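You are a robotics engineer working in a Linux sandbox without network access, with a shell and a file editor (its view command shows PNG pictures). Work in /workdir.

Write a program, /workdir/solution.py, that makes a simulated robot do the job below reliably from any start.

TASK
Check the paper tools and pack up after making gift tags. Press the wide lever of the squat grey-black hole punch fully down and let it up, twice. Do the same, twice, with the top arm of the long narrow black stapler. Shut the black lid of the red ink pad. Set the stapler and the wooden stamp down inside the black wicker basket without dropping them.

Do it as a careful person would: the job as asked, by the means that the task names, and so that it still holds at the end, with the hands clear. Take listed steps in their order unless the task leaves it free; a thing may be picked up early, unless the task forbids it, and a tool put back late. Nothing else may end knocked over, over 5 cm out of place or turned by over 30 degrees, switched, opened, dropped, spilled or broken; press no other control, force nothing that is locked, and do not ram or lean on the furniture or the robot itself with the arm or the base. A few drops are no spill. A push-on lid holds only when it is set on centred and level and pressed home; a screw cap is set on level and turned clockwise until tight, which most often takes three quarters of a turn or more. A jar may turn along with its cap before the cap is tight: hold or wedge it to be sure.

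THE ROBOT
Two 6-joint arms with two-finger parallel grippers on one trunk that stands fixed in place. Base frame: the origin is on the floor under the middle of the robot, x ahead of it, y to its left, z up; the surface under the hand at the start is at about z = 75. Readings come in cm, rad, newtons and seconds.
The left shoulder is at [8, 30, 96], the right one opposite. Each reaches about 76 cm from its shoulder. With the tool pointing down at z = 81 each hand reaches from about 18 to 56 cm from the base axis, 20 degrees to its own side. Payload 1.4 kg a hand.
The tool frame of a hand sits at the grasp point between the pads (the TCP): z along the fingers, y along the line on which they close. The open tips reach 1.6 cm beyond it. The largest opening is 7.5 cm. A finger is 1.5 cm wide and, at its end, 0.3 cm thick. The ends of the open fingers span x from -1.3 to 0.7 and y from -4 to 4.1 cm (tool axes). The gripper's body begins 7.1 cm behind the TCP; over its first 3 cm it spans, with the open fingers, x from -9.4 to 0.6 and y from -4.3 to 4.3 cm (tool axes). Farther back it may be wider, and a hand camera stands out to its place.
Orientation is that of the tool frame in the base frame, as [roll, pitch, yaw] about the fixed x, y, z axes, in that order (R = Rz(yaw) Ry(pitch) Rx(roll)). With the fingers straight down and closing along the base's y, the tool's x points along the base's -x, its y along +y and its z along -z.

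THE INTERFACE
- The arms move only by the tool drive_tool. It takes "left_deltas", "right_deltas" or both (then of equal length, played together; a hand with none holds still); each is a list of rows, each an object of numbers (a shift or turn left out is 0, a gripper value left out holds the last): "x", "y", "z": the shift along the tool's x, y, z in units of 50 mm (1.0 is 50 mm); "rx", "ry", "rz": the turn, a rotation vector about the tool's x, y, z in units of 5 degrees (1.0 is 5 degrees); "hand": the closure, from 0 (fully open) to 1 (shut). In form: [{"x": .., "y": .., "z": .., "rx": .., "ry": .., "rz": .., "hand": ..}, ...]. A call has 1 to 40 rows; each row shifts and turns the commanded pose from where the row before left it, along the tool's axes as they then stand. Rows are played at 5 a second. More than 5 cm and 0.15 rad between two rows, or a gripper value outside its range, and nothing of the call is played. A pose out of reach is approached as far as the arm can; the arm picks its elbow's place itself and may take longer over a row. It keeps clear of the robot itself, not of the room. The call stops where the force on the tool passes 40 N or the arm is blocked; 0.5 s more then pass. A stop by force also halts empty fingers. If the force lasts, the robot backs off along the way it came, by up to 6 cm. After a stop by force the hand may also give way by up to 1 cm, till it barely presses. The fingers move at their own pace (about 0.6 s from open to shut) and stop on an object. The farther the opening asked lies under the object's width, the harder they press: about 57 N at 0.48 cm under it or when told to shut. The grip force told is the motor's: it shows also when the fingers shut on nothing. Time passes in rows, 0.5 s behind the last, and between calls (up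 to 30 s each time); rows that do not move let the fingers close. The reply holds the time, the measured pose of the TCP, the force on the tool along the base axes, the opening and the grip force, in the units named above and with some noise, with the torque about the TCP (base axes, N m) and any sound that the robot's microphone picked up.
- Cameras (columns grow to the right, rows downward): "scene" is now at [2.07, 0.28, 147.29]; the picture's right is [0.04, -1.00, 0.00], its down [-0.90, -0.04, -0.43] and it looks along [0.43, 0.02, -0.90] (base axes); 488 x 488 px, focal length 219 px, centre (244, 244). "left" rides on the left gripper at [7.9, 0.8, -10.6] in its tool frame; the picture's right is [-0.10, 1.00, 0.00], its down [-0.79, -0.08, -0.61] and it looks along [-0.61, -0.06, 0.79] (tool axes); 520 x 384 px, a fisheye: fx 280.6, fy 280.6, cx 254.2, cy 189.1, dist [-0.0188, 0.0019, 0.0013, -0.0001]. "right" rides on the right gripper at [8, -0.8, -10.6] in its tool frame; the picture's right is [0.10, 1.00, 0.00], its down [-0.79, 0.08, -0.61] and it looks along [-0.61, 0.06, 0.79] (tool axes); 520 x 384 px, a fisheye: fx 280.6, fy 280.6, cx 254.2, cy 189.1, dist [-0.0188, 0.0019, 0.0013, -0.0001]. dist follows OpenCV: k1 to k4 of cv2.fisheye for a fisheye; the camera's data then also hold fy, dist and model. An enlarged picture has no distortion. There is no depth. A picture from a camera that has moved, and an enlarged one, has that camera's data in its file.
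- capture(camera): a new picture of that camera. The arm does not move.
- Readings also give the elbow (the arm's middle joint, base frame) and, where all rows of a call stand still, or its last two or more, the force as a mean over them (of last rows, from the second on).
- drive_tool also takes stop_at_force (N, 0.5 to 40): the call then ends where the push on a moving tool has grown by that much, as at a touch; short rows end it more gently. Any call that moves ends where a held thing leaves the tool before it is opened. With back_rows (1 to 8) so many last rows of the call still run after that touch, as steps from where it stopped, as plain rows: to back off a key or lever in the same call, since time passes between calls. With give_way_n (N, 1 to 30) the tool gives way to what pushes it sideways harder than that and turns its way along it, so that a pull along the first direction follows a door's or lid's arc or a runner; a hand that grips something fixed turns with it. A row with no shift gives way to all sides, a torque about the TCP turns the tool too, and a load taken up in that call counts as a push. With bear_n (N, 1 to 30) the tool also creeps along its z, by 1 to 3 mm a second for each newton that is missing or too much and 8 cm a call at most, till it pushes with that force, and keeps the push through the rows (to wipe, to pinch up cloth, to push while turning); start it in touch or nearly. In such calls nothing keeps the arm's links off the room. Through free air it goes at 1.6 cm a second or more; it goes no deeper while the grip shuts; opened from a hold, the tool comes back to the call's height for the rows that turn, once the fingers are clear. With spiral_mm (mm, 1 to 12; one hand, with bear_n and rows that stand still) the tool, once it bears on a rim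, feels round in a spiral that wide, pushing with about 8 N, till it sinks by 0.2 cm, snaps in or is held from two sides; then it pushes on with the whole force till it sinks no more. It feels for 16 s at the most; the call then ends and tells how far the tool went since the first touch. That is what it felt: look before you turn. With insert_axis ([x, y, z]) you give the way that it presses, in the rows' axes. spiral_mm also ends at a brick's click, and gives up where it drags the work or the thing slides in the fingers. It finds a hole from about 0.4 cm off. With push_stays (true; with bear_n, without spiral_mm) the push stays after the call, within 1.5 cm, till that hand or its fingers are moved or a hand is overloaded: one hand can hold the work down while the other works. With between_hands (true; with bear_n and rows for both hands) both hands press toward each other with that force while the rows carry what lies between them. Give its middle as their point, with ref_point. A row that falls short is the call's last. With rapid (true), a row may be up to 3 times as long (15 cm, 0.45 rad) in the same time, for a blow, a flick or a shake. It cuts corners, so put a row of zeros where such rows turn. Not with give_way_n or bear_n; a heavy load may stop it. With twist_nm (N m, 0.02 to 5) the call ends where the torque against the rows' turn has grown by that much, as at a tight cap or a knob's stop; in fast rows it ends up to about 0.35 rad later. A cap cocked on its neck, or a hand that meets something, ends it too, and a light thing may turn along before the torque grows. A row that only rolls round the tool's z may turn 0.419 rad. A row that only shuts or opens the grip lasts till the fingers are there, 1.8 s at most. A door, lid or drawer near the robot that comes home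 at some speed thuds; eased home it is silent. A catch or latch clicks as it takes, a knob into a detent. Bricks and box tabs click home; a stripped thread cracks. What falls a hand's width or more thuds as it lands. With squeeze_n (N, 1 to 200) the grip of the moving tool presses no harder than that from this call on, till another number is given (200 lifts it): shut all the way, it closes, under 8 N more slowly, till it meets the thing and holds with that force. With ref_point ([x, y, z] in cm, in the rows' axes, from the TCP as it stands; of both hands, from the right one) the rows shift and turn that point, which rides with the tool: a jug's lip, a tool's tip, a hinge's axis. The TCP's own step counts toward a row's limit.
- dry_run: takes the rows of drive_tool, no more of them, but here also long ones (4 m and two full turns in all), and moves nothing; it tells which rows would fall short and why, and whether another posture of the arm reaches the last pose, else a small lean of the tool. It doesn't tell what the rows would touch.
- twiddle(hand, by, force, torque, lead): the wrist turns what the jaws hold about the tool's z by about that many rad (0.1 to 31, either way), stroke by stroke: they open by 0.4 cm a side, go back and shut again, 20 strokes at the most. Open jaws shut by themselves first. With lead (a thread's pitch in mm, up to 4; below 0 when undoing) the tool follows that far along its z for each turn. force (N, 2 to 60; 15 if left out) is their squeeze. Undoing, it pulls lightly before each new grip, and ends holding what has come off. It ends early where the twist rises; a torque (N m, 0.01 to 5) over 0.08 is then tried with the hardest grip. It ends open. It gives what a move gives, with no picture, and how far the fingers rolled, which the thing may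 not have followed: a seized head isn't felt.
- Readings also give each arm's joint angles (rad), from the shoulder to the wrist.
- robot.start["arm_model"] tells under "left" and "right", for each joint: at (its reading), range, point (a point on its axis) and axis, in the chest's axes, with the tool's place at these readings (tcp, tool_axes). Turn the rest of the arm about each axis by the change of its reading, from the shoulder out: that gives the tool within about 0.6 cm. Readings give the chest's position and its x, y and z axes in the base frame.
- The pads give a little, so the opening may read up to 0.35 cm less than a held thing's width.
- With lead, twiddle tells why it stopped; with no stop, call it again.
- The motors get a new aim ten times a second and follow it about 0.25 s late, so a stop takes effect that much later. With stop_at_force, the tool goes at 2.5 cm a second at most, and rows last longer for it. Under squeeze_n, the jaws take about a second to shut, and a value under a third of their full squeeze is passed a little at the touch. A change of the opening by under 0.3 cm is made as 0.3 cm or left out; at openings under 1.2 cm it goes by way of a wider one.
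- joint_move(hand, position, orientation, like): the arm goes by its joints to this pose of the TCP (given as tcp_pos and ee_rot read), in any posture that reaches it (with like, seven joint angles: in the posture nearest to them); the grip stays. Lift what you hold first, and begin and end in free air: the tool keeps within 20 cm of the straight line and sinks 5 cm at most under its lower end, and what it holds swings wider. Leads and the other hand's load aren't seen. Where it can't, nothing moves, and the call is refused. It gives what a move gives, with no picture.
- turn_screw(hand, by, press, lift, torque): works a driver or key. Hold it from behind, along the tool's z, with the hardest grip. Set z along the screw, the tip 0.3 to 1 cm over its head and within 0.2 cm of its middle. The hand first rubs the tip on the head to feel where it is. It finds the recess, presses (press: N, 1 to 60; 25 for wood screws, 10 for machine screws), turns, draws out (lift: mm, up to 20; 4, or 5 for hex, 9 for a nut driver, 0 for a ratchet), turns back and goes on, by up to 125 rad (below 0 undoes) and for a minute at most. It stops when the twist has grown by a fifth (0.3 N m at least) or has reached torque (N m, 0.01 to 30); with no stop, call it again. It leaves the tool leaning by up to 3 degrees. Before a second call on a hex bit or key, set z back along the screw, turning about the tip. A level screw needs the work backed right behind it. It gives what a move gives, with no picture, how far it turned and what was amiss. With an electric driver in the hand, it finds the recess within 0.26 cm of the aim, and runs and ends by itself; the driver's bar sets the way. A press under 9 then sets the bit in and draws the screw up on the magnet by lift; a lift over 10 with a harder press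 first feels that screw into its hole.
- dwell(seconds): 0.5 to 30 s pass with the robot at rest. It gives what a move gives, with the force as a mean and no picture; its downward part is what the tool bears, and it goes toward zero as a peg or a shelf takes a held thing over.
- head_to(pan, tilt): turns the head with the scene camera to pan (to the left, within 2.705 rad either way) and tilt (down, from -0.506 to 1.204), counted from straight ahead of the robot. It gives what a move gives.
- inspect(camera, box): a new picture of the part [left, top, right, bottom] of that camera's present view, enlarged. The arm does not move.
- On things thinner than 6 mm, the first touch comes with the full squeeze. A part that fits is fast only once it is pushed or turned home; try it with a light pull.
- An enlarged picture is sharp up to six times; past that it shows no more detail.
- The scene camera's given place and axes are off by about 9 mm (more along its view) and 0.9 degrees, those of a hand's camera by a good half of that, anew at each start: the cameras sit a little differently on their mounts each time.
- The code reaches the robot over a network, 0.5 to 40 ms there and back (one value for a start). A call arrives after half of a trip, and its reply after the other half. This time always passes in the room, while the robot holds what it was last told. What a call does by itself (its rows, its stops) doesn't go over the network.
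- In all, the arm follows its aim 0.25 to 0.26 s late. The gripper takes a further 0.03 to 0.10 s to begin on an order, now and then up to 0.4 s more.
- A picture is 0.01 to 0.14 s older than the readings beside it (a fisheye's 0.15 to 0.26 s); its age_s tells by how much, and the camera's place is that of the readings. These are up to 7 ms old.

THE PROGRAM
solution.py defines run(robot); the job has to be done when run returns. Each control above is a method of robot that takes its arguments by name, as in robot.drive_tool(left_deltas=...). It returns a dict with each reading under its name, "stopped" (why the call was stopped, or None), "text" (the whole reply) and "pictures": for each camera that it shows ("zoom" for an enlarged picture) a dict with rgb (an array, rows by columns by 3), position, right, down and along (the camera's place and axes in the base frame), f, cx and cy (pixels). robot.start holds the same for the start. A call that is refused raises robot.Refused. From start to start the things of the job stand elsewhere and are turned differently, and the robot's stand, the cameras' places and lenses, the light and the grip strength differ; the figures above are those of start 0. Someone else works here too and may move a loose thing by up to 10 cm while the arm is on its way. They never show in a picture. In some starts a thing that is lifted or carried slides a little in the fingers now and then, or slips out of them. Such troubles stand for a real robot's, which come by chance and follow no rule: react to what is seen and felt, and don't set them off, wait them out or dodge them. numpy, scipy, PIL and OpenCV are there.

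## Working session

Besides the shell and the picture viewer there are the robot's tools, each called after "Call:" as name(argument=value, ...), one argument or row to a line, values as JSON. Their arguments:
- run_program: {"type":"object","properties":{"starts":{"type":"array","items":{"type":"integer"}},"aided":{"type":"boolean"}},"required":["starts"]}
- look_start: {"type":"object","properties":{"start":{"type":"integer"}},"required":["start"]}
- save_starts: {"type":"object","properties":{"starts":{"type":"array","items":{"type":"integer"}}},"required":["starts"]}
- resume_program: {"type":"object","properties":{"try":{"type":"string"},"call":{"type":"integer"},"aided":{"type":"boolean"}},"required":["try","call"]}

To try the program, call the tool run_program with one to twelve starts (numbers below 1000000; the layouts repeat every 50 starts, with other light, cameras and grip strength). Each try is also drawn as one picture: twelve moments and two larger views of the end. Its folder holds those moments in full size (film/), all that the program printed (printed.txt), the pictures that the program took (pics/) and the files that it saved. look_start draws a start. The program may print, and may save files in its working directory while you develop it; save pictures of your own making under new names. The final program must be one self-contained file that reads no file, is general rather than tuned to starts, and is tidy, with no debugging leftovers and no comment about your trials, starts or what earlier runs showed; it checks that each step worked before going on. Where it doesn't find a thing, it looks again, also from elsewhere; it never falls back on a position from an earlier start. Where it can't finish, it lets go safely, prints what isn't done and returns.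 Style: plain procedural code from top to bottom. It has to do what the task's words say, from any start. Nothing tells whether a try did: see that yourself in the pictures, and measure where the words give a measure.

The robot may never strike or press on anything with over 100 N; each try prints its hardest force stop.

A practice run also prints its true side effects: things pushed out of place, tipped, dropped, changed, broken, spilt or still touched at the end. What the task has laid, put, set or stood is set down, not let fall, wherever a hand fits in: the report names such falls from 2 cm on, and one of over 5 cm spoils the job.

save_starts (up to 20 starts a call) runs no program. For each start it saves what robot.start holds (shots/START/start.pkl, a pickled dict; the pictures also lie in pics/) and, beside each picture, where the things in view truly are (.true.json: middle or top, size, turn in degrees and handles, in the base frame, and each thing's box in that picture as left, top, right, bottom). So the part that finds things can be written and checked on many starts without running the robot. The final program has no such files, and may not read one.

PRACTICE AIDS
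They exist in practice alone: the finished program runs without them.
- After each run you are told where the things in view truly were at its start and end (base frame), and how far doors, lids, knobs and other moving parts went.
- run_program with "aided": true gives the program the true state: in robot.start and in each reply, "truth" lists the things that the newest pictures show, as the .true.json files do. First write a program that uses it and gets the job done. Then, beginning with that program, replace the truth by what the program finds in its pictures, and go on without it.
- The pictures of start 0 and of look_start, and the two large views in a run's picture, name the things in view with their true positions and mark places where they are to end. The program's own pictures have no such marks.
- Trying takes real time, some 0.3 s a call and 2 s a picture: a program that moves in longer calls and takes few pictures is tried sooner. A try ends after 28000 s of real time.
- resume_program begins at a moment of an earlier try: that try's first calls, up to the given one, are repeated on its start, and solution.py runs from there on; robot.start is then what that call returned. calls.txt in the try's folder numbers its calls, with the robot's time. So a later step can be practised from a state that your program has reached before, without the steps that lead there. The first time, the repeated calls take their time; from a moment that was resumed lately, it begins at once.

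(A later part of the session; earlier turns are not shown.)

```bash
cd /workdir; sed -n 330,760p solution.py
```

```text
def expected_on(thing, level):
    """The thing as it is looked for on the table or on the basket's floor."""
    colours = COLOURS if level == TABLE else COLOURS_IN_BASKET
    return dict(resting_at(thing, level), level=level, colours=colours[thing["name"]])


def middle_of(thing):
    corners = np.vstack(thing["shape"])
    return thing["pos"] + thing["rot"] @ (corners.min(0) + corners.max(0)) / 2


def top_of(thing):
    corners = np.vstack(parts_of(thing))
    return corners[corners[:, 2] > corners[:, 2].max() - 1].mean(0)


def shifted(thing, x, y, yaw):
    """A copy of the thing, slid over the table and turned about its middle."""
    middle, spin = middle_of(thing), about(2, yaw)
    return dict(thing, pos=middle + spin @ (thing["pos"] - middle) + [x, y, 0], rot=spin @ thing["rot"])


def is_upright(thing):
    return thing["rot"][2, 2] > 0.9


# ---------------------------------------------------------------- pictures

def project(view, points):
    """Pixel places of points in the base frame."""
    offset = points - view["position"]
    x, y, z = offset @ view["right"], offset @ view["down"], offset @ view["along"]
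    if view.get("model") == "fisheye":
        aside = np.hypot(x, y) + 1e-9
        angle = np.arctan2(aside, z)
        scale = angle * np.polyval(np.r_[view["dist"][::-1], 1], angle ** 2) / aside
    else:
        scale = 1 / np.maximum(z, 1e-3)
    return np.stack([view["cx"] + view["f"] * scale * x, view["cy"] + view.get("fy", view["f"]) * scale * y], -1)


def sample(image, pixels, outside=np.nan):
    return map_coordinates(image, [pixels[..., 1], pixels[..., 0]], order=1, cval=outside)


def pixels_per_cm(view, point):
    return view["f"] / np.linalg.norm(point - view["position"], axis=-1)


def corrected(view, error, pivot):
    """The view with its camera turned by error[3:] about the pivot and shifted by error[:3]."""
    spin = turn(error[3:])
    return dict(view, position=pivot + spin @ (view["position"] - pivot) + error[:3],
                right=spin @ view["right"], down=spin @ view["down"], along=spin @ view["along"])


def colour_maps(rgb):
    """How much each pixel is yellow cloth, wood, wood paler than orange, red ink, dark, wicker,
    or anything solid but wood."""
    image = cv2.GaussianBlur(rgb.astype(np.float32), (0, 0), 0.7)
    red, green, blue = np.moveaxis(image, -1, 0)
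    hue = np.degrees(np.arctan2(1.732 * (green - blue), 2 * red - green - blue))
    bright = image.max(2)
    chroma = bright - image.min(2)
    saturation = chroma / (bright + 8)
    # Overexposed wood turns as yellow as the cloth, but stays paler.
    glaring_wood = np.minimum.reduce([ramp(red, 225, 245), ramp(green - blue, 150, 120), ramp(hue, 54, 50)])
    plain_cloth = (hue > 40) & (hue < 70) & (saturation > 0.5) & (bright > 90) & (bright < 248)
    hue -= np.clip(np.median(hue[plain_cloth]), 46, 54) if plain_cloth.sum() > 500 else 49
    redder = np.maximum(ramp(hue, -6, -12), glaring_wood)
    yellow = np.minimum(red, green) - blue
    yellow_near = cv2.dilate(yellow, np.ones((5, 5), np.uint8))
    cloth = np.minimum.reduce([ramp(yellow / np.maximum(yellow_near, 1), 0.3, 0.7), ramp(saturation, 0.38, 0.5),
                               1 - redder, ramp(hue, 26, 18), ramp(yellow, 18, 38)])
    wood = np.minimum.reduce([redder, ramp(hue, -28, -23), ramp(chroma, 28, 45), ramp(saturation, 0.24, 0.32)])
    solid = np.clip(1 - cloth - wood, 0, 1) * ramp(np.minimum(red, green), 200, 170)
    light = bright / np.percentile(bright, 90)
    dark = np.maximum(ramp(light, 0.7, 0.45) * (1 - cloth), ramp(light, 0.52, 0.34))
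    return {"cloth": cloth, "wood": wood, "solid": solid, "dark": dark,
            "pale": wood * ramp((red - green) / (red + 8), 0.48, 0.4),
            "red": ramp(hue, -36, -41) * ramp(hue, -75, -65) * ramp(chroma, 40, 60),
            "weave": cv2.morphologyEx(np.minimum(solid + wood, 1), cv2.MORPH_CLOSE, np.ones((7, 7), np.uint8))}


def with_grey(view, basket):
    """The view with one more map: the stapler differs from the basket's purplish floor only by its grey tint."""
    red, green, blue = np.moveaxis(cv2.GaussianBlur(view["rgb"].astype(np.float32), (0, 0), 1.0), -1, 0)
    tint = (green - (red + blue) / 2) / (green + 10)
    floor = grid(np.arange(-14, 15), np.arange(-9, 10), [BASKET_FLOOR]) @ basket["rot"].T + basket["pos"]
    floor_tints = sample(np.where(view["hidden"], np.nan, tint), project(view, floor))
    tint -= np.nanmedian(np.r_[floor_tints, 0])
    return dict(view, grey=ramp(tint, 0.012, 0.036) * ramp(tint, 0.15, 0.1))


def silhouette(view, parts, margin):
    """A mask of what convex parts cover in the picture, grown by the margin in cm."""
    mask = np.zeros(view["rgb"].shape[:2], np.uint8)
    for part in parts:
        if ((part - view["position"]) @ view["along"]).min() > 1:
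            hull = cv2.convexHull(np.clip(project(view, part), -3000, 3000).round().astype(np.int32))
            cv2.fillConvexPoly(mask, hull, 1)
            cv2.polylines(mask, [hull], True, 1, int(2 * margin * pixels_per_cm(view, part.mean(0))) + 1)
    return mask > 0


def own_hand_mask(view, pos, rot, width):
    """Where a hand's camera sees its own gripper, or nothing at all."""
    body = [grid([x, x - 3.3], [y, y + 3.7], [-6, -9]) for x in (0.6, -2.7, -6) for y in (-7.4, -3.7, 0, 3.7)]
    heels = [grid([0.7, -6], [side * (width / 2 + 0.4), side * (width / 2 + 2.9)], [-4.6, -6]) for side in (1, -1)]
    mask = silhouette(view, [part @ rot.T + pos for part in finger_shape(width) + body + heels], 0.3)
    rows, columns = np.indices(mask.shape)
    return mask | (np.hypot(columns - view["cx"], rows - view["cy"]) > 0.97 * view["f"])


def robot_mask(job, view):
    """Where the arms stand in a picture from the head."""
    mask = np.zeros(view["rgb"].shape[:2], np.uint8)
    for hand in HANDS:
        pos, rot = pose_of(job, hand)
        balls = np.vstack([hand_points(opening_of(job, hand)), job["load"][hand]])
        centres, radii = arm_points(hand, pos[None], rot[None], balls)
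        upper_arm = np.linspace(SLEW_AXIS[hand], links_for(hand, joints_for(hand, pos, rot))[0], 8)
        for centre, radius in zip(np.vstack([centres[0], upper_arm]), np.r_[radii, [5.0] * 8]):
            depth = (centre - view["position"]) @ view["along"]
            if depth > 5:
                place = np.clip(project(view, centre), -5000, 5000).astype(int).tolist()
                cv2.circle(mask, place, int((radius + 1.8) * view["f"] / depth), 1, -1)
    return mask > 0


def head_view(job, points, margin):
    """An enlarged picture from the head that holds the points, with a margin in cm."""
    whole = job["head_picture"]
    places = project(whole, points)
    half = np.ptp(places, axis=0).max() / 2 + margin * pixels_per_cm(whole, points.mean(0))
    middle = (places.min(0) + places.max(0)) / 2
    size = np.array(whole["rgb"].shape[1::-1])
    box = np.r_[np.clip(middle - half, 0, size - 12), np.clip(middle + half, 12, size)].astype(int).tolist()
    view = job["robot"].inspect(camera="scene", box=box)["pictures"]["zoom"]
    view = dict(view, position=view["position"] + job["head_error"])
    return dict(view, hidden=robot_mask(job, view), **colour_maps(view["rgb"]))


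# ---------------------------------------------------------------- fitting shapes to pictures

def outline(thing, eye, count):
    """Points on the thing's outline as seen from the eye, with their outward directions."""
    parts = parts_of(thing)
    sight = middle_of(thing) - eye
    distance = np.linalg.norm(sight)
    across = unit(np.cross(sight, [0.01, 1, 0.02]))
    axes = np.array([across, np.cross(sight / distance, across), sight / distance ** 2])
    flat = [(part - eye) @ axes.T for part in parts]
    flat = [corners[:, :2] / np.maximum(corners[:, 2:], 0.05) for corners in flat]
    hulls = [cv2.convexHull(corners.astype(np.float32), returnPoints=False)[:, 0] for corners in flat]
    step = cv2.arcLength(cv2.convexHull(np.vstack(flat).astype(np.float32)), True) / count
    points, normals = [], []
    for index, (part, corners, hull) in enumerate(zip(parts, flat, hulls)):
        sides = corners[np.roll(hull, -1)] - corners[hull]
        marks = np.r_[0, np.cumsum(np.linalg.norm(sides, axis=1))]
        along = np.arange(step / 2, marks[-1], step)
        side = np.searchsorted(marks, along, "right") - 1
        share = ((along - marks[side]) / np.diff(marks)[side])[:, None]
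        normal = unit(sides[side][:, ::-1] * [1, -1])
        beside = corners[hull[side]] + share * sides[side] + 0.25 * normal
        free = np.ones(len(along), bool)
        for other in range(len(parts)):
            if other != index:
                rim = flat[other][hulls[other]]
                edge, offset = np.roll(rim, -1, 0) - rim, beside[:, None] - rim
                free &= (edge[:, 0] * offset[..., 1] - edge[:, 1] * offset[..., 0] < 0).any(1)
        points.append((part[hull[side]] * (1 - share) + part[np.roll(hull, -1)[side]] * share)[free])
        normals.append(normal[free] @ axes[:2])
    return np.vstack(points), np.vstack(normals)


def colour_of(view, thing):
    """The maps in which the thing stands out, with NaN wherever the view is blocked."""
    return [np.where(view["hidden"], np.nan, view[colour]).astype(np.float32) for colour in thing["colours"]]


def likeness(view, colour, thing, shifts, band, count=70):
    """For each shift of the thing, how well its colour ends at its outline (0 to 1), within band cm."""
    points, normals = outline(thing, view["position"], count)
    inside, outside = (project(view, points + side * band * normals + shifts[:, None]) for side in (-1, 1))
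    contrast = [sample(image, inside) * (1 - 0.7 * np.nan_to_num(sample(image, outside), nan=0.5)) for image in colour]
    return np.nan_to_num(np.max(contrast, 0), nan=0.4).mean(1)


def edge_gaps(view, colour, points, normals, reach):
    """Per outline point: pixels outward to the nearest edge, if one was found, if the place is in sight,
    and how the gap closes when the point shifts."""
    places = project(view, points)
    outward = unit(project(view, points + 0.05 * normals) - places)
    steps = np.arange(-reach - 3, reach + 3.01, 0.5)
    profiles = np.array([sample(image, places[:, None] + steps[:, None] * outward[:, None]) for image in colour])
    kernel = np.r_[np.linspace(0.3, 1, 6), 0, -np.linspace(1, 0.3, 6)] / 3.9
    fall = (np.lib.stride_tricks.sliding_window_view(profiles, 13, 2) @ kernel).max(0)
    steps = steps[6:-6]
    in_sight = ~np.isnan(fall[:, len(steps) // 2])
    fall = np.nan_to_num(fall)
    best = np.argmax(fall * (1 - 0.3 * np.abs(steps) / reach), 1)
    peak = np.clip(best, 1, len(steps) - 2)
    before, at, after = (fall[np.arange(len(peak)), peak + k] for k in (-1, 0, 1))
    gaps = steps[peak] + 0.5 * np.clip((after - before) / (2 * np.maximum(2 * at - before - after, 1e-3)), -1, 1)
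    slopes = np.stack([((project(view, points + 0.01 * axis) - places) * outward).sum(1) for axis in np.eye(3)], 1)
    return gaps, (at > 0.5) & (best == peak) & in_sight, in_sight, slopes / 0.01


def refine(view, thing, camera_doubt=(0,) * 6, thing_doubt=(3, 3, 0.3), error=(0,) * 6):
    """Fit the thing's place (x, y, yaw) and the camera's error (a shift, and a turn about the thing's top)
    to the edges in the view. The doubts tell how far each may be off.
    Gives the thing, the view put right, and the error."""
    doubt = np.maximum(np.r_[camera_doubt, thing_doubt], 1e-5)
    change, pivot, colour = np.r_[error, 0.0, 0.0, 0.0], top_of(thing), colour_of(view, thing)
    for reach_cm in (1.0, 1.0, 0.7, 0.7, 0.5, 0.5, 0.35, 0.35, 0.35):
        seen_from, trial = corrected(view, change[:6], pivot), shifted(thing, *change[6:])
        points, normals = outline(trial, seen_from["position"], 140)
        scale = thing["slack"] * pixels_per_cm(seen_from, middle_of(trial))
        reach = max(reach_cm * scale, 2.5)
        gaps, found, _, slopes = edge_gaps(seen_from, colour, points, normals, reach)
        jacobian = np.c_[-slopes, -np.cross(points - pivot - change[:3], slopes),
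                         slopes[:, :2], np.cross(points - middle_of(trial), slopes)[:, 2]]
        weights = found / (1 + (gaps / (0.4 * reach)) ** 2) ** 2 / (0.2 * scale) ** 2
        change += np.linalg.solve(np.diag(doubt ** -2) + jacobian.T @ (jacobian * weights[:, None]),
                                  jacobian.T @ (weights * gaps) - change / doubt ** 2)
    return shifted(thing, *change[6:]), corrected(view, change[:6], pivot), change[:6]


def agreement(view, thing, tolerance=0.25):
    """The share of the thing's outline in sight that lies on an edge, and the share that is in sight."""
    points, normals = outline(thing, view["position"], 140)
    allowed = max(tolerance * thing["slack"] * pixels_per_cm(view, middle_of(thing)), 1.2)
    gaps, found, in_sight, _ = edge_gaps(view, colour_of(view, thing), points, normals, 2 * allowed)
    return (found * np.exp(-(gaps / allowed) ** 2 / 2)).sum() / max(in_sight.sum(), 1), in_sight.mean()


def search_near(view, thing, distance, angle):
    """The best match for the thing within a distance and an angle of where it is thought to be."""
    colour = colour_of(view, thing)
    steps = np.arange(-distance, distance + 0.01, 0.5)
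    shifts = grid(steps, steps, [0])
    best = []
    for yaw in np.radians(np.arange(-angle, angle + 1, 5)):
        scores = likeness(view, colour, shifted(thing, 0, 0, yaw), shifts, 0.45)
        scores -= 0.03 * np.linalg.norm(shifts, axis=1) / distance + 0.05 * min(abs(yaw), 0.3)
        best.append((scores.max(), *shifts[scores.argmax(), :2], yaw))
    return shifted(thing, *max(best)[1:])


def search_table(job, view, thing):
    """The best matches for a thing anywhere on the table, in any direction, best first."""
    colour = colour_of(view, thing)
    big = thing["name"] == BASKET
    step, band = (1.6, 1.3) if big else (0.5, 0.4) if thing["name"] == STAMP else (0.8, 0.65)
    middle = middle_of(thing)
    spots = grid(np.arange(22, 86, step), np.arange(-56, 66, step), [middle[2]])
    spots = spots[table_room(job, spots) > -1]
    patch = int(pixels_per_cm(view, spots.mean(0)) * (8 if big else 1.5)) + 1
    key, least = (view["red"], 0.1) if thing.get("lid") else (np.nan_to_num(colour[0]), 0.45)
    spots = spots[sample(cv2.blur(key, (patch, patch)), project(view, spots), 0) > least]
    tiles = np.unique(np.floor(spots / 20), axis=0, return_inverse=True)[1].ravel()
    matches = []
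    for tile in np.unique(tiles):
        here = spots[tiles == tile]
        for yaw in np.radians(np.arange(0, 180, 6) if big else np.arange(0, 360, 10)):
            trial = shifted(thing, *(here.mean(0) - middle)[:2], yaw)
            scores = likeness(view, colour, trial, here - here.mean(0), band)
            matches.append((scores.max(), *(here[scores.argmax()] - middle)[:2], yaw))
    best = []
    for match in sorted(matches, reverse=True):
        if len(best) < 3 and all(np.hypot(match[1] - m[1], match[2] - m[2]) > 4 for m in best):
            best.append(match)
    return [(score, shifted(thing, x, y, yaw)) for score, x, y, yaw in best]


# ---------------------------------------------------------------- keeping track of the table

ROOM_ORIGIN, ROOM_SIZE = np.array([5.0, -75.0, TABLE]), (100, 151, 46)  # a grid of 1 cm cells


def table_room(job, points):
    """How far points lie inside the table's edge."""
    return map_coordinates(job["table"], np.moveaxis((points - ROOM_ORIGIN)[..., :2], -1, 0), order=1, mode="nearest")


def floor_cells():
    """The grid's lowest layer of cells, as points."""
    return (grid(np.arange(ROOM_SIZE[0]), np.arange(ROOM_SIZE[1]), [0]) + ROOM_ORIGIN).reshape(*ROOM_SIZE[:2], 3)


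def map_table(job):
    """Find the cloth-covered top in the head's whole picture."""
    view = job["head_picture"]
    cloth = sample(colour_maps(view["rgb"])["cloth"], project(view, floor_cells()), 0) > 0.7
    cloth = cv2.morphologyEx(cloth.astype(np.uint8), cv2.MORPH_OPEN, np.ones((3, 3), np.uint8))
    top = np.zeros(cloth.shape, np.uint8)
    if cloth.any():
        cv2.fillConvexPoly(top, cv2.convexHull(cv2.findNonZero(cloth)), 1)
    job["table"] = distance_transform_edt(top) - distance_transform_edt(1 - top)


def map_clutter(job, view):
    """Distances to whatever else stands on the table, taken to be as tall as it looks."""
    other = (view["solid"] + view["wood"] > 0.6) & ~view["hidden"]
    for thing in job["things"].values():
        other &= ~silhouette(view, parts_of(thing), 6.0 if thing["name"] == BASKET else 1.2)
    other = cv2.morphologyEx(other.astype(np.float32), cv2.MORPH_OPEN, np.ones((5, 5), np.uint8))
    other = cv2.dilate(other, np.ones((3, 3), np.uint8))
    cells = floor_cells()
    standing, height = job["table"] > 3, np.zeros(ROOM_SIZE[:2])
    for level in range(9):
        standing &= sample(other, project(view, cells + level * UP), 0) > 0.5
        height += standing
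    height[standing] = 40
    filled = np.arange(ROOM_SIZE[2]) < height[..., None]
    filled[-1, -1, 0] = True
    job["clutter"] = distance_transform_edt(~filled).astype(np.float32) - 0.5


def without(view, things):
    """The view with these things counted as blocking it."""
    hidden = view["hidden"].copy()
    for thing in things:
        hidden |= silhouette(view, parts_of(thing), 0.3)
    return dict(view, hidden=hidden)


def ink_shown(view, pad):
    """The share of the pad's cushion that shows red."""
    ink = grid(np.linspace(-2.4, 2.4, 7), np.linspace(-4, 4, 7), [1.35]) @ pad["rot"].T + pad["pos"]
    return sample(view["red"], project(view, ink), 0).mean()


def merit(view, thing, tolerance=0.25):
    """How well a thing fits a view from the head; a pad has to show as much ink as its lid leaves bare."""
    score, in_sight = agreement(view, thing, tolerance)
    if thing["name"] == PAD:
        score *= 1 - ramp(abs(ink_shown(view, thing) - ramp(thing["lid"], 0.15, 0.7)), 0.3, 1)
    return score * ramp(in_sight, 0.2, 0.4)


def lid_fitted(view, pad):
    """The pad with the angle of its lid as it shows in the view."""
    trials = [with_lid(pad, angle) for angle in np.radians(np.r_[0, 4:150:6])]
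    trials = [refine(view, trial)[0] for trial in sorted(trials, key=lambda trial: -merit(view, trial, 0.4))[:4]]
    return max(trials, key=lambda trial: merit(view, trial, 0.15))


def fit_from_head(view, thing, distance, angle):
    """The best fit within a distance and an angle of where the thing is thought to be."""
    guess = search_near(view, thing, distance, angle)
    fits = [refine(view, shifted(guess, x, y, 0))[0] for x, y in ((0, 0), (0.6, 0), (-0.6, 0), (0, 0.6), (0, -0.6))]
    return max(fits, key=lambda fit: agreement(view, fit, 0.15)[0])


def level_head(job, view, basket):
    """The basket's size in the picture tells how high the head's camera really is. Gives the view put right."""
    fit, levelled, error = refine(view, fit_from_head(view, basket, 3.0, 10), (0, 0, 1.5, 0, 0, 0))
    if merit(levelled, fit) < 0.7:
        return view
    job["head_error"] = error[:3]
    return levelled


def inspected(job, thing, known):
    """Fit a thing, both ways round, to an enlarged picture from the head. Gives the merit and the thing."""
    view = without(head_view(job, np.vstack(parts_of(thing)), 5.0), known)
    if thing["name"] == BASKET and not job["head_error"].any():
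        view = level_head(job, view, thing)
    fits = [fit_from_head(view, shifted(thing, 0, 0, yaw), 3.0, 10) for yaw in (0, np.pi)]
    if thing["name"] == PAD:
        fits = [lid_fitted(view, fit) for fit in fits]
    best = fits[int(merit(view, fits[1], 0.15) > merit(view, fits[0], 0.15) + 0.02)]
    return merit(view, best), best


def ways_to_lie(name, level=TABLE):
    """The thing in each state in which it may be found, the likeliest first."""
    if name == PAD:
        return [with_lid(new_thing(PAD, 0, 0, 0), angle) for angle in np.radians([100, 0])]
    return [expected_on(new_thing(name, 0, 0, 0, rest), level) for rest in RESTS.get(name, [UPRIGHT])]


def best_match(job, view, starts, judge, best=(0, None)):
    """Search the view for each of the starts until the judge finds a match good. Gives the merit and the thing."""
    for start in starts:
        for likely, match in search_table(job, view, start) if best[0] < 0.75 else ():
            if likely > 0.55 and best[0] < 0.75:
                score, thing = judge(match)
                best = max(best, (score - 0.1 * (not is_upright(thing)), thing), key=lambda fit: fit[0])
    return best


def discover(job, view, name, before=None, least=0.58):
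    """Find a thing where it was before, else anywhere on the table, upright or fallen over. None if it isn't seen."""
    known = on_table(job)
    score, thing = best_match(job, without(view, known), ways_to_lie(name), lambda match: inspected(job, match, known),
                              inspected(job, before, known) if before else (0, None))
    return thing if score > least else None


def find_in_basket(job, name):
    """The thing on the basket's floor, or None."""
    basket = job["things"][BASKET]
    mouth = slab(-17, 17, 12, 2, BASKET_HEIGHT) @ basket["rot"].T + basket["pos"]
    view = head_view(job, mouth, 1.0)
    view = with_grey(dict(view, hidden=view["hidden"] | ~silhouette(view, [mouth], 0)), basket)

    def judge(match):
        fit = refine(view, match)[0]
        return merit(view, fit, 0.35) * (basket_depth(basket, middle_of(fit)) > 2), fit

    score, thing = best_match(job, view, ways_to_lie(name, TABLE + BASKET_FLOOR), judge)
    return thing if score > 0.5 else None


def locate(job, names):
    """Bring the places of these things up to date, from the head; those not found are forgotten.
    Gives the view of the table."""
    view = head_view(job, grid([26, 84], [-46, 60], [TABLE]), 0)
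    things, doubtful = job["things"], {}
    for name in names:
        doubtful[name] = expected_on(things.pop(name), TABLE) if name in things else None
        if doubtful[name]:
            clear = without(view, on_table(job))
            thing = fit_from_head(clear, doubtful[name], 1.5, 5)
            if merit(clear, thing) > 0.75:
                things[name] = thing
```

```bash
cd /workdir; sed -n 760,1130p solution.py
```

```text
                things[name] = thing
                del doubtful[name]
    for name, before in doubtful.items():
        thing = discover(job, view, name, before)
        if thing:
            things[name] = thing
    for name, (pos, rot, length) in job["packed"].items() if BASKET in things else ():
        axes = things[BASKET]["rot"] @ about(2, np.pi * (things[BASKET]["rot"][:, 0] @ length < 0))
        things[name] = dict(things[name], pos=things[BASKET]["pos"] + axes @ pos, rot=axes @ rot)
    return view


def on_table(job):
    return [thing for name, thing in job["things"].items() if name not in job["packed"]]


def note_packed(job, thing):
    """Remember how a thing lies in the basket, so that it can be moved along with it."""
    basket = job["things"][BASKET]
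    job["things"][thing["name"]] = thing
    job["packed"][thing["name"]] = ((thing["pos"] - basket["pos"]) @ basket["rot"], basket["rot"].T @ thing["rot"],
                                    basket["rot"][:, 0])


def camera_mount(view, pos, rot, width):
    """How well the open fingers' outline fits, and how far it shows the camera to sit off its given place."""
    fingers = {"shape": finger_shape(width), "colours": ["dark"], "slack": 1, "pos": pos, "rot": rot}
    steps = np.arange(-1.8, 1.81, 0.3)
    shifts = grid(steps, steps[2:-2], steps) @ rot.T
    shift = shifts[likeness(view, [view["dark"]], fingers, shifts, 0.2).argmax()]
    view = dict(view, position=view["position"] - shift, hidden=np.zeros(view["dark"].shape, bool))
    _, view, error = refine(view, fingers, (0.6, 0.6, 0.6, 0, 0, 0), (0, 0, 0))
    return agreement(view, fingers, 0.1)[0], rot.T @ (error[:3] - shift)


def hand_view(job, hand):
    """A picture from a hand's camera, taken once the arm has come to rest."""
    drive(job, hand, [STILL])
    view = job["robot"].capture(camera=hand)["pictures"][hand]
    view = dict(view, **colour_maps(view["rgb"]))
    pos, rot = pose_of(job, hand)
    width = opening_of(job, hand)
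    if width > WIDE_OPEN - 0.3:
        job["mount"][hand] = max(job["mount"][hand], camera_mount(view, pos, rot, width), key=lambda fit: fit[0])
    view["position"] = view["position"] + rot @ job["mount"][hand][1]
    view["hidden"] = own_hand_mask(view, pos, rot, width)
    return with_grey(view, job["things"][BASKET]) if BASKET in job["things"] else view


def fit_from_hand(view, thing, tool_rot):
    """Fit a thing near its expected place to a hand's view. A hand held out sideways sags below its
    reading, so the thing may seem to float. Gives the merit and the thing as placed for the readings."""
    thing, sag = resting_at(thing, thing["level"]), 0.35 + 1.1 * (1 - tool_rot[2, 2] ** 2)
    fits = []
    for drop in sag * np.array([-0.5, 0.3, 1.1, 1.9]):
        guess = search_near(dict(view, position=view["position"] - drop * UP), thing, 4.5, 15)
        fit, seen_from, error = refine(view, guess, (0, 0, sag, 0.07, 0.07, 0), error=(0, 0, -drop, 0, 0, 0))
        score, in_sight = agreement(seen_from, fit)
        score = score * ramp(in_sight, 0.3, 0.5) - 0.015 * (error[2] / sag) ** 2
        fits.append((score, resting_at(fit, thing["level"] - error[2])))
    return max(fits, key=lambda fit: fit[0])


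def sight_from_hand(job, hand, thing):
    """The thing as the hand's camera finds it, facing or lying another way if that fits better, or None."""
    view, rot, name = hand_view(job, hand), pose_of(job, hand)[1], thing["name"]
    score, seen = fit_from_hand(view, thing, rot)
    others = [shifted(thing, 0, 0, np.pi)] if score < 0.8 and name in (PUNCH, STAPLER) else []
    has_fallen = thing["level"] > TABLE or not is_upright(thing)
    for way in ways_to_lie(name, thing["level"]) if has_fallen and score < 0.8 else ():
        others.append(search_near(view, shifted(way, *(middle_of(thing) - middle_of(way))[:2], 0), 5.0, 180))
    fits = [(score + 0.08, seen)] + [fit_from_hand(view, other, rot) for other in others]
    score, seen = max(fits, key=lambda fit: fit[0])
    return seen if score > 0.58 else None


def last_look(job, hand, thing):
    """From close by: how far the thing lies from where it was seen, or None if it has been moved."""
    view, fits = hand_view(job, hand), []
    for distance in (1.0, 8.0):
        guess = search_near(view, thing, distance, 0)
        fit, seen_from, error = refine(view, guess, (0, 0, 0.4, 0.03, 0.03, 0), (1, 1, 0.05))
        score, in_sight = agreement(seen_from, fit, 0.3)
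        fits.append((score * ramp(in_sight, 0.1, 0.35), top_of(fit) - error[:3] - top_of(thing)))
    score, shift = max(fits, key=lambda fit: fit[0])
    return shift * ramp(score, 0.5, 1.0) if score > 0.45 and np.linalg.norm(shift) < 1.6 else None


def align_head(job, expected, seen):
    """Shift the head's picture of the table toward where the hands find things."""
    job["head_misses"].append(job["head_error"] + (middle_of(seen) - middle_of(expected)) * [1, 1, 0])
    shift = np.median(job["head_misses"], axis=0) - job["head_error"]
    job["head_error"] = job["head_error"] + shift
    job["things"] = {name: dict(thing, pos=thing["pos"] + shift) for name, thing in job["things"].items()}


# ---------------------------------------------------------------- room to move

OUT_OF_QUESTION = 100.0  # poses that cost this much are out of reach or run into something
OWN_BODY = np.array([[[-40, -60, 0], [16.5, 60, 87]], [[-5, -38, 0], [13, 38, 100]]])  # the stand and the shoulders


def box_distance(points, low, high):
    """How far points lie outside a box; below 0 within it."""
    beyond = np.maximum(low - points, points - high)
    return np.linalg.norm(np.maximum(beyond, 0), axis=-1) + np.minimum(beyond.max(-1), 0)


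def basket_depth(basket, points):
    """How far points lie inside the outer face of the basket's wall."""
    local = (points - basket["pos"]) @ basket["rot"]
    half = BASKET_FOOT + (BASKET_RIM - BASKET_FOOT) * ramp(local[..., 2:], 0, BASKET_HEIGHT) - 2
    return 2 - box_distance(local[..., :2], -half, half)


def distance_to(thing, points):
    """How far points lie from a thing; for the basket, from its walls and handles."""
    local = (points - thing["pos"]) @ thing["rot"]
    if thing["name"] != BASKET:
        return np.min([box_distance(local, part.min(0), part.max(0)) for part in thing["shape"]], 0)
    aside, above = np.abs(basket_depth(thing, points) - 0.6) - 0.6, local[..., 2] - BASKET_HEIGHT
    wall = np.where(above > 0, np.hypot(np.maximum(aside, 0), above), aside)
    handle = np.hypot(np.abs(local[..., 0]) - 17.8, np.hypot(local[..., 1], np.maximum(above, 0)) - 5.3) - 0.6
    return np.minimum(wall, np.maximum(handle, -above))


def all_but(job, name):
    return [thing for thing in job["things"].values() if thing["name"] != name]


def clutter_distance(job, points):
    return map_coordinates(job["clutter"], np.moveaxis(points - ROOM_ORIGIN, -1, 0), order=1, mode="nearest")


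def crowding(job, hand, pos, rot, things, width, load=NO_LOAD, margin=0.0):
    """The cost of tool poses for coming near things, clutter, the table or the robot's body."""
    centres, radii = arm_points(hand, pos, rot, np.vstack([load, hand_points(width)]))
    doubt = np.minimum(0.06 * np.linalg.norm(centres - pos[:, None], axis=-1), 1.0)
    gaps = np.min([box_distance(centres, low, high) for low, high in OWN_BODY], 0)
    for thing in things:
        near = np.linalg.norm(centres - middle_of(thing), axis=-1) < (34 if thing["name"] == BASKET else 17)
        gaps[near] = np.minimum(gaps[near], distance_to(thing, centres[near]))
    gaps -= radii
    height = (centres[..., 2] - TABLE - radii - doubt)[:, len(load):].min(1)
    clutter = (clutter_distance(job, centres) - radii - doubt).min(1)
    return (3 * np.maximum(2 + margin - (gaps - doubt).min(1), 0) ** 2 + 8 * np.maximum(1 - height, 0) ** 2
            + 1.5 * np.clip(2 + margin - clutter, 0, 6) ** 2 + OUT_OF_QUESTION * ((gaps.min(1) < 0.1) | (height < 0)))


def strain(job, hand, pos, rot, *surroundings):
    """The cost of tool poses: for joints near their ends, and for crowding."""
    room = joint_room(joints_for(hand, pos, rot))
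    cost = 5 * ramp(room, 0.2, 0.02) ** 2 + OUT_OF_QUESTION * (room < 0.02) * (1.02 - room)
    cost[room > 0] += crowding(job, hand, pos[room > 0], rot[room > 0], *surroundings)
    return cost


def raised(hand, pos, rot, lifts):
    """Poses above the given one, pitched or drawn in no more than the joints demand."""
    pitch, back = grid(np.radians(np.arange(0, 61, 3)), np.arange(0, 15, 1.5)).T
    outward = about(2, bearing(hand, pos))[:, 0]
    rots = turn(pitch[:, None] * np.cross(outward, UP)) @ rot
    places = pos + np.multiply.outer(lifts, UP)[:, None] - back[:, None] * outward
    wanted = np.clip(joint_room(joints_for(hand, pos[None], rot[None]))[0], 0.02, 0.08)
    room = joint_room(joints_for(hand, places, np.broadcast_to(rots, places.shape + (3,))))
    best = (6 * pitch + 0.7 * back + 300 * np.maximum(wanted - room, 0)).argmin(1)
    return places[np.arange(len(lifts)), best], rots[best]


def swing(hand, first, last):
    """Poses from first to last with the joints turning evenly, and without a dip on the way."""
    ends = joints_for(hand, np.array([first[0], last[0]]), np.array([first[1], last[1]]))
    count = int(max(np.linalg.norm(last[0] - first[0]) / 2.5, np.abs(ends[1] - ends[0]).max() / 0.1)) + 2
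    pos, rot = pose_for(hand, np.linspace(ends[0], ends[1], count))
    pos[:, 2] = np.maximum(pos[:, 2], np.linspace(first[0][2], last[0][2], count))
    return pos, rot


def plan_route(job, hand, goal, things):
    """Up, across and down to the goal, no higher than needed. Gives the cost and the poses."""
    start, width, load = job["aim"][hand], opening_of(job, hand), job["load"][hand]
    routes = []
    for level in TABLE + np.arange(0, 38, 3):
        (up_pos, up_rot), (down_pos, down_rot) = (
            raised(hand, *end, np.linspace(0, level - end[0][2], int((level - end[0][2]) / 3) + 2)
                   if level > end[0][2] else np.zeros(1)) for end in (start, goal))
        across = swing(hand, (up_pos[-1], up_rot[-1]), (down_pos[-1], down_rot[-1]))
        pos, rot = within_reach(hand, np.concatenate([up_pos[1:], across[0][1:], down_pos[-2::-1]]),
                                np.concatenate([up_rot[1:], across[1][1:], down_rot[-2::-1]]))
        length = np.linalg.norm(np.diff(np.vstack([start[0], pos]), axis=0), axis=1).sum()
        margin = min(0.25 * np.linalg.norm(goal[0] - start[0]), 2.5)
        sagging = across[0] - 0.5 * margin * UP
        cost = (0.4 * crowding(job, hand, pos, rot, things, width, load).sum()
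                + 0.5 * crowding(job, hand, sagging, across[1], things, width, load, margin).max())
        routes.append((cost + 0.15 * length, list(zip(pos, rot))))
    return min(routes, key=lambda route: route[0])


# ---------------------------------------------------------------- choosing poses

# For each lever: where to press, a point on its axis, and how far it turns about y.
LEVERS = {PUNCH: (np.array([3.5, 0, 7.15]), np.array([-2.9, 0, 3.4]), np.radians(16)),
          STAPLER: (np.array([-4.3, 0, 5.9]), np.array([5.85, 0, 2.4]), np.radians(-9))}


def plan_look(job, hand, thing, rot):
    """A pose close to the thing from which the hand's camera sees it whole, away from where it failed to."""
    back, aside, away, up = grid([-2, 0, 2, 4], [-4, 0, 4], np.arange(5, 19, 1.5), [0, 3, 6]).T
    pos = middle_of(thing) + np.c_[-back, aside, -away] @ rot.T + up[:, None] * UP
    corners = np.vstack([part[::5] for part in parts_of(thing)])
    rays = corners - (pos + rot @ CAMERA)[:, None]
    slope = -(rays @ rot[:, 0]) / (rays @ rot[:, 2])
    unseen = (slope < 0.08) | (slope > 1.4)
    for other in all_but(job, thing["name"]):
        unseen |= (distance_to(other, corners - np.multiply.outer(np.arange(0.2, 1, 0.15), rays)) < 0.3).any(0)
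    cost = strain(job, hand, pos, np.tile(rot, (len(pos), 1, 1)), all_but(job, None), WIDE_OPEN, NO_LOAD, 1.5)
    cost += 25 * unseen.mean(1) + 0.6 * np.linalg.norm(pos - middle_of(thing), axis=1) + 0.4 * np.abs(aside)
    for tried in job["poor_looks"]:
        cost += 10 * ramp(np.linalg.norm(pos - tried, axis=1), 7, 0)
    return pos[cost.argmin()], rot


def plan_press(job, hand, name):
    """How to stand the shut fingers on a lever: under the wrist, so that the push goes straight down."""
    thing = job["things"][name]
    grip, axis, angle = LEVERS[name]
    top, bottom = (thing["pos"] + thing["rot"] @ (axis + about(1, a) @ (grip - axis)) for a in (0.0, angle))
    heading, pitch, lean = np.radians(grid(np.arange(-90, 91, 15), np.arange(-10, 46, 3), np.arange(-30, 31, 6))).T
    rot = attitude(bearing(hand, top) + heading, pitch, lean)
    pos = bottom - rot @ FINGERTIP
    wrist = links_for(hand, joints_for(hand, pos, rot))[1]
    cost = 0.04 * ((wrist - bottom)[:, :2] ** 2).sum(1) + np.abs(heading) + 4 * (1 + rot[:, 2, 2])
    cost += np.maximum(*(strain(job, hand, pos + lift * UP, rot, all_but(job, name), 0.0) for lift in (0, 4)))
    return {"cost": cost.min(), "hand": hand, "rot": rot[cost.argmin()], "thing": thing, "top": top, "bottom": bottom}


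def plan_lid(job, hand, name):
    """A sweep of the shut fingers: down behind the lid, up to its edge, and round with it until it is shut."""
    pad = job["things"][name]
    angles = np.r_[pad["lid"], pad["lid"], np.linspace(pad["lid"], 0, 13)]
    side, heading, first, last = grid([-2, 0, 2], np.radians(np.arange(-45, 46, 15)),
                                      np.radians(np.arange(0, 61, 5)), np.radians(np.arange(0, 46, 5))).T[..., None]
    pitch = last + (first - last) * angles / max(pad["lid"], 0.01)
    rot = attitude(np.arctan2(pad["rot"][1, 0], pad["rot"][0, 0]) + heading + 0 * pitch, pitch, 0 * pitch)
    lid, fingers = pad["rot"] @ about(1, angles), rot[..., 2]
    edge = pad["pos"] + pad["rot"] @ LID_HINGE + lid @ [-LID_LENGTH, 0, LID_THICK] + side[..., None] * pad["rot"][:, 1]
    steep = np.cos(pitch)[..., None]
    on_edge = (fingers * lid[..., 2]).sum(-1, keepdims=True) > 0
    pos = edge + np.where(on_edge, np.maximum(1.7 / steep, 2.2) * fingers, 2.2 * lid[..., 0])
    pos -= rot @ (FINGERTIP + [0.4, 0, 0])
    pos[:, :2] += 2.0 * ramp(pad["lid"], 0.6, 1.3) / steep[:, :2] * (pad["rot"][:, 0] - 0.08 * UP)
    pos[:, 0] -= 4.5 * fingers[:, 0]
    some = [0, 1, 2, 5, 8, 11, 14]
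    cost = strain(job, hand, pos[:, some].reshape(-1, 3), rot[:, some].reshape(-1, 3, 3), all_but(job, name), 0.0)
    cost = cost.reshape(len(pos), -1).max(1) + (0.3 * np.abs(side) + 2 * np.abs(heading) + 6 * first + 4 * last)[:, 0]
    best = cost.argmin()
    return {"cost": cost[best], "hand": hand, "rot": rot[best, 0], "sweep": list(zip(pos[best], rot[best]))}


def load_of(thing, pos, rot):
    """Balls, in tool axes, on the corners and edges of a held thing."""
    boxes = [grid(np.linspace(low[0], high[0], int((high[0] - low[0]) / 3.5) + 2), *zip(low[1:], high[1:]))
             for low, high in ((part.min(0), part.max(0)) for part in thing["shape"][::2])]
    points = (np.vstack(boxes) @ thing["rot"].T + thing["pos"] - pos) @ rot
    return np.c_[points, np.zeros(len(points))]


def hold_of(thing):
    """Where to grip a thing, and how wide it is there: the stapler across its arm, the stamp by its knob,
    and either across its body if it has fallen over."""
    if is_upright(thing):
        point, width = (np.array([0.3, 0, 4.5]), 3.5) if thing["name"] == STAPLER else (KNOB, 2.9)
        return thing["pos"] + thing["rot"] @ point, width
    if thing["name"] == STAPLER:
        point, width = [1.0, 0, 2.7], 5.0
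    else:
        point, width = [0, 0, 0.9], 5.2 if abs(thing["rot"][2, 0]) < 0.5 else 3.2
    point = thing["pos"] + thing["rot"] @ point
    return np.r_[point[:2], max(point[2], thing["pos"][2] - thing["rest"] + 2.4)], width


def plan_grasps(job, hand, thing):
    """The best grasp for each pitch of the fingers."""
    point, width = hold_of(thing)
    if thing["name"] == STAMP and is_upright(thing):
        headings = bearing(hand, point) + np.radians(np.arange(-90, 91, 15))
        leans, lean_cost = np.arange(-40, 41, 10), 12
    else:
        length = thing["rot"][:, 0 if thing["name"] == STAPLER else 2]
        headings = np.arctan2(length[1], length[0]) + [0, np.pi]
        leans, lean_cost = np.arange(-24, 25, 4), 120
    heading, pitch, lean, depth, spare = grid(headings, np.radians(np.arange(-40, 66, 5)), np.radians(leans),
                                              [-1.2, -0.4, 0.4], [2.0, 3.4]).T
    rot = attitude(heading, pitch, lean)
    pos = point - np.einsum("nij,nj->ni", rot, np.c_[0.4 * depth - 0.35, 0 * depth, depth])
    as_now = ramp((rot * job["aim"][hand][1]).sum((1, 2)), 2.75, 2.9)
    cost = lean_cost * lean ** 2 + 2 * pitch ** 2 + 1.5 * (3.4 - spare) + 1.5 * (1 - as_now)
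    cost += 3 * (depth + (1.2 if thing["name"] == STAPLER else 0.6)) ** 2
    openings = np.minimum(width + spare, WIDE_OPEN)
    for opening in np.unique(openings):
        these = np.flatnonzero(openings == opening)
        cost[these] += np.maximum(*(strain(job, hand, pos[these] - back * rot[these, :, 2], rot[these],
                                           all_but(job, thing["name"]), opening) for back in (0, 3.5)))
    best = [np.flatnonzero(pitch == value)[cost[pitch == value].argmin()] for value in np.unique(pitch)]
    return [{"cost": cost[i], "hand": hand, "pos": pos[i], "rot": rot[i], "opening": openings[i], "width": width}
            for i in sorted(best, key=lambda i: cost[i]) if cost[i] < OUT_OF_QUESTION]


def plan_placings(job, thing, grasp, spots, spot_cost, count):
    """The best few ways to set the grasped thing down on one of the spots, the way down included."""
    hand, middle, others = grasp["hand"], middle_of(thing), all_but(job, thing["name"])
    index, yaw = grid(np.arange(len(spots)), np.radians(np.arange(0, 360, 15))).T
    index, spin = index.astype(int), about(2, yaw)
    shifts = spots[index] - [middle[0], middle[1], thing["pos"][2] - thing["rest"]]
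    pos, rot = middle + shifts + spin @ (grasp["pos"] - middle), spin @ grasp["rot"]
    load, opening = load_of(thing, grasp["pos"], grasp["rot"]), grasp["width"] + 2
    liking = spot_cost(spots[index], spin @ thing["rot"])
    cost = liking + strain(job, hand, pos, rot, others, opening, load, 1.0)
    placings = []
    for i in np.argsort(cost)[:4 * count]:
        column = raised(hand, pos[i], rot[i], np.arange(3, 19 if spots[0, 2] > TABLE else 7, 3.0))
        way_down = strain(job, hand, *column, others, opening, load, 1.0).max()
        placings.append({"cost": max(cost[i], liking[i] + way_down), "pos": pos[i], "rot": rot[i],
                         "thing": resting_at(shifted(thing, *shifts[i, :2], yaw[i]), spots[0, 2])})
    return sorted(placings, key=lambda placing: placing["cost"])[:count]


def plan_into_basket(job, thing, grasp):
    """Where in the basket to set the thing; the first thing goes toward one end, to leave room."""
    basket = job["things"][BASKET]
    spots = grid(np.arange(-12, 12.1, 2), np.arange(-6, 6.1, 2), [BASKET_FLOOR]) @ basket["rot"].T + basket["pos"]
    spots[:, 2] = TABLE + BASKET_FLOOR

    def spot_cost(places, _):
        return 4 * ramp(np.abs((places - basket["pos"]) @ basket["rot"][:, 0]), 6, 0) * (not job["packed"])

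    return plan_placings(job, thing, grasp, spots, spot_cost, 2)[0]


def plan_onto_table(job, thing, grasp, count):
    """Free places on the table from which the arm on the basket's side can take the thing with ease."""
    basket = job["things"][BASKET]
    packer = min(HANDS, key=lambda hand: np.linalg.norm(basket["pos"] - SLEW_AXIS[hand]))
    spots = grid(np.arange(28, 70, 2.5), np.arange(-30, 31, 2.5), [TABLE])
    spots = spots[(table_room(job, spots) > 4) & (basket_depth(basket, spots) < -5)]
    corners = np.vstack(thing["shape"])[::4]

    def spot_cost(places, rots):
        offset = (places - SLEW_AXIS[packer])[:, :2]
        askew = 1 - (unit(offset) * rots[:, :2, 0]).sum(1) ** 2
        edge = table_room(job, places[:, None] + corners @ rots.transpose(0, 2, 1)).min(1)
        return (0.03 * np.maximum(np.linalg.norm(offset, axis=1) - 42, 0) ** 2 + 3 * np.maximum(4 - edge, 0) ** 2
                + 6 * askew * (thing["name"] == STAPLER) + 6 * ramp(distance_to(basket, places + 12 * UP), 11, 3))

    return plan_placings(job, thing, grasp, spots, spot_cost, count)


def plan_direct(job, thing, hands):
    """The best grasp and placing that take the thing straight into the basket."""
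    best = {"cost": np.inf}
    for hand in hands:
        for grasp in plan_grasps(job, hand, thing)[:10]:
            if grasp["cost"] < best["cost"]:
                placing = plan_into_basket(job, thing, grasp)
                if grasp["cost"] + placing["cost"] < best["cost"]:
                    best = dict(grasp, cost=grasp["cost"] + placing["cost"], placing=placing, to_basket=True)
    return best


def plan_carry(job, hand, name):
    """Straight into the basket if that is easy, else first to a better place on the table."""
```

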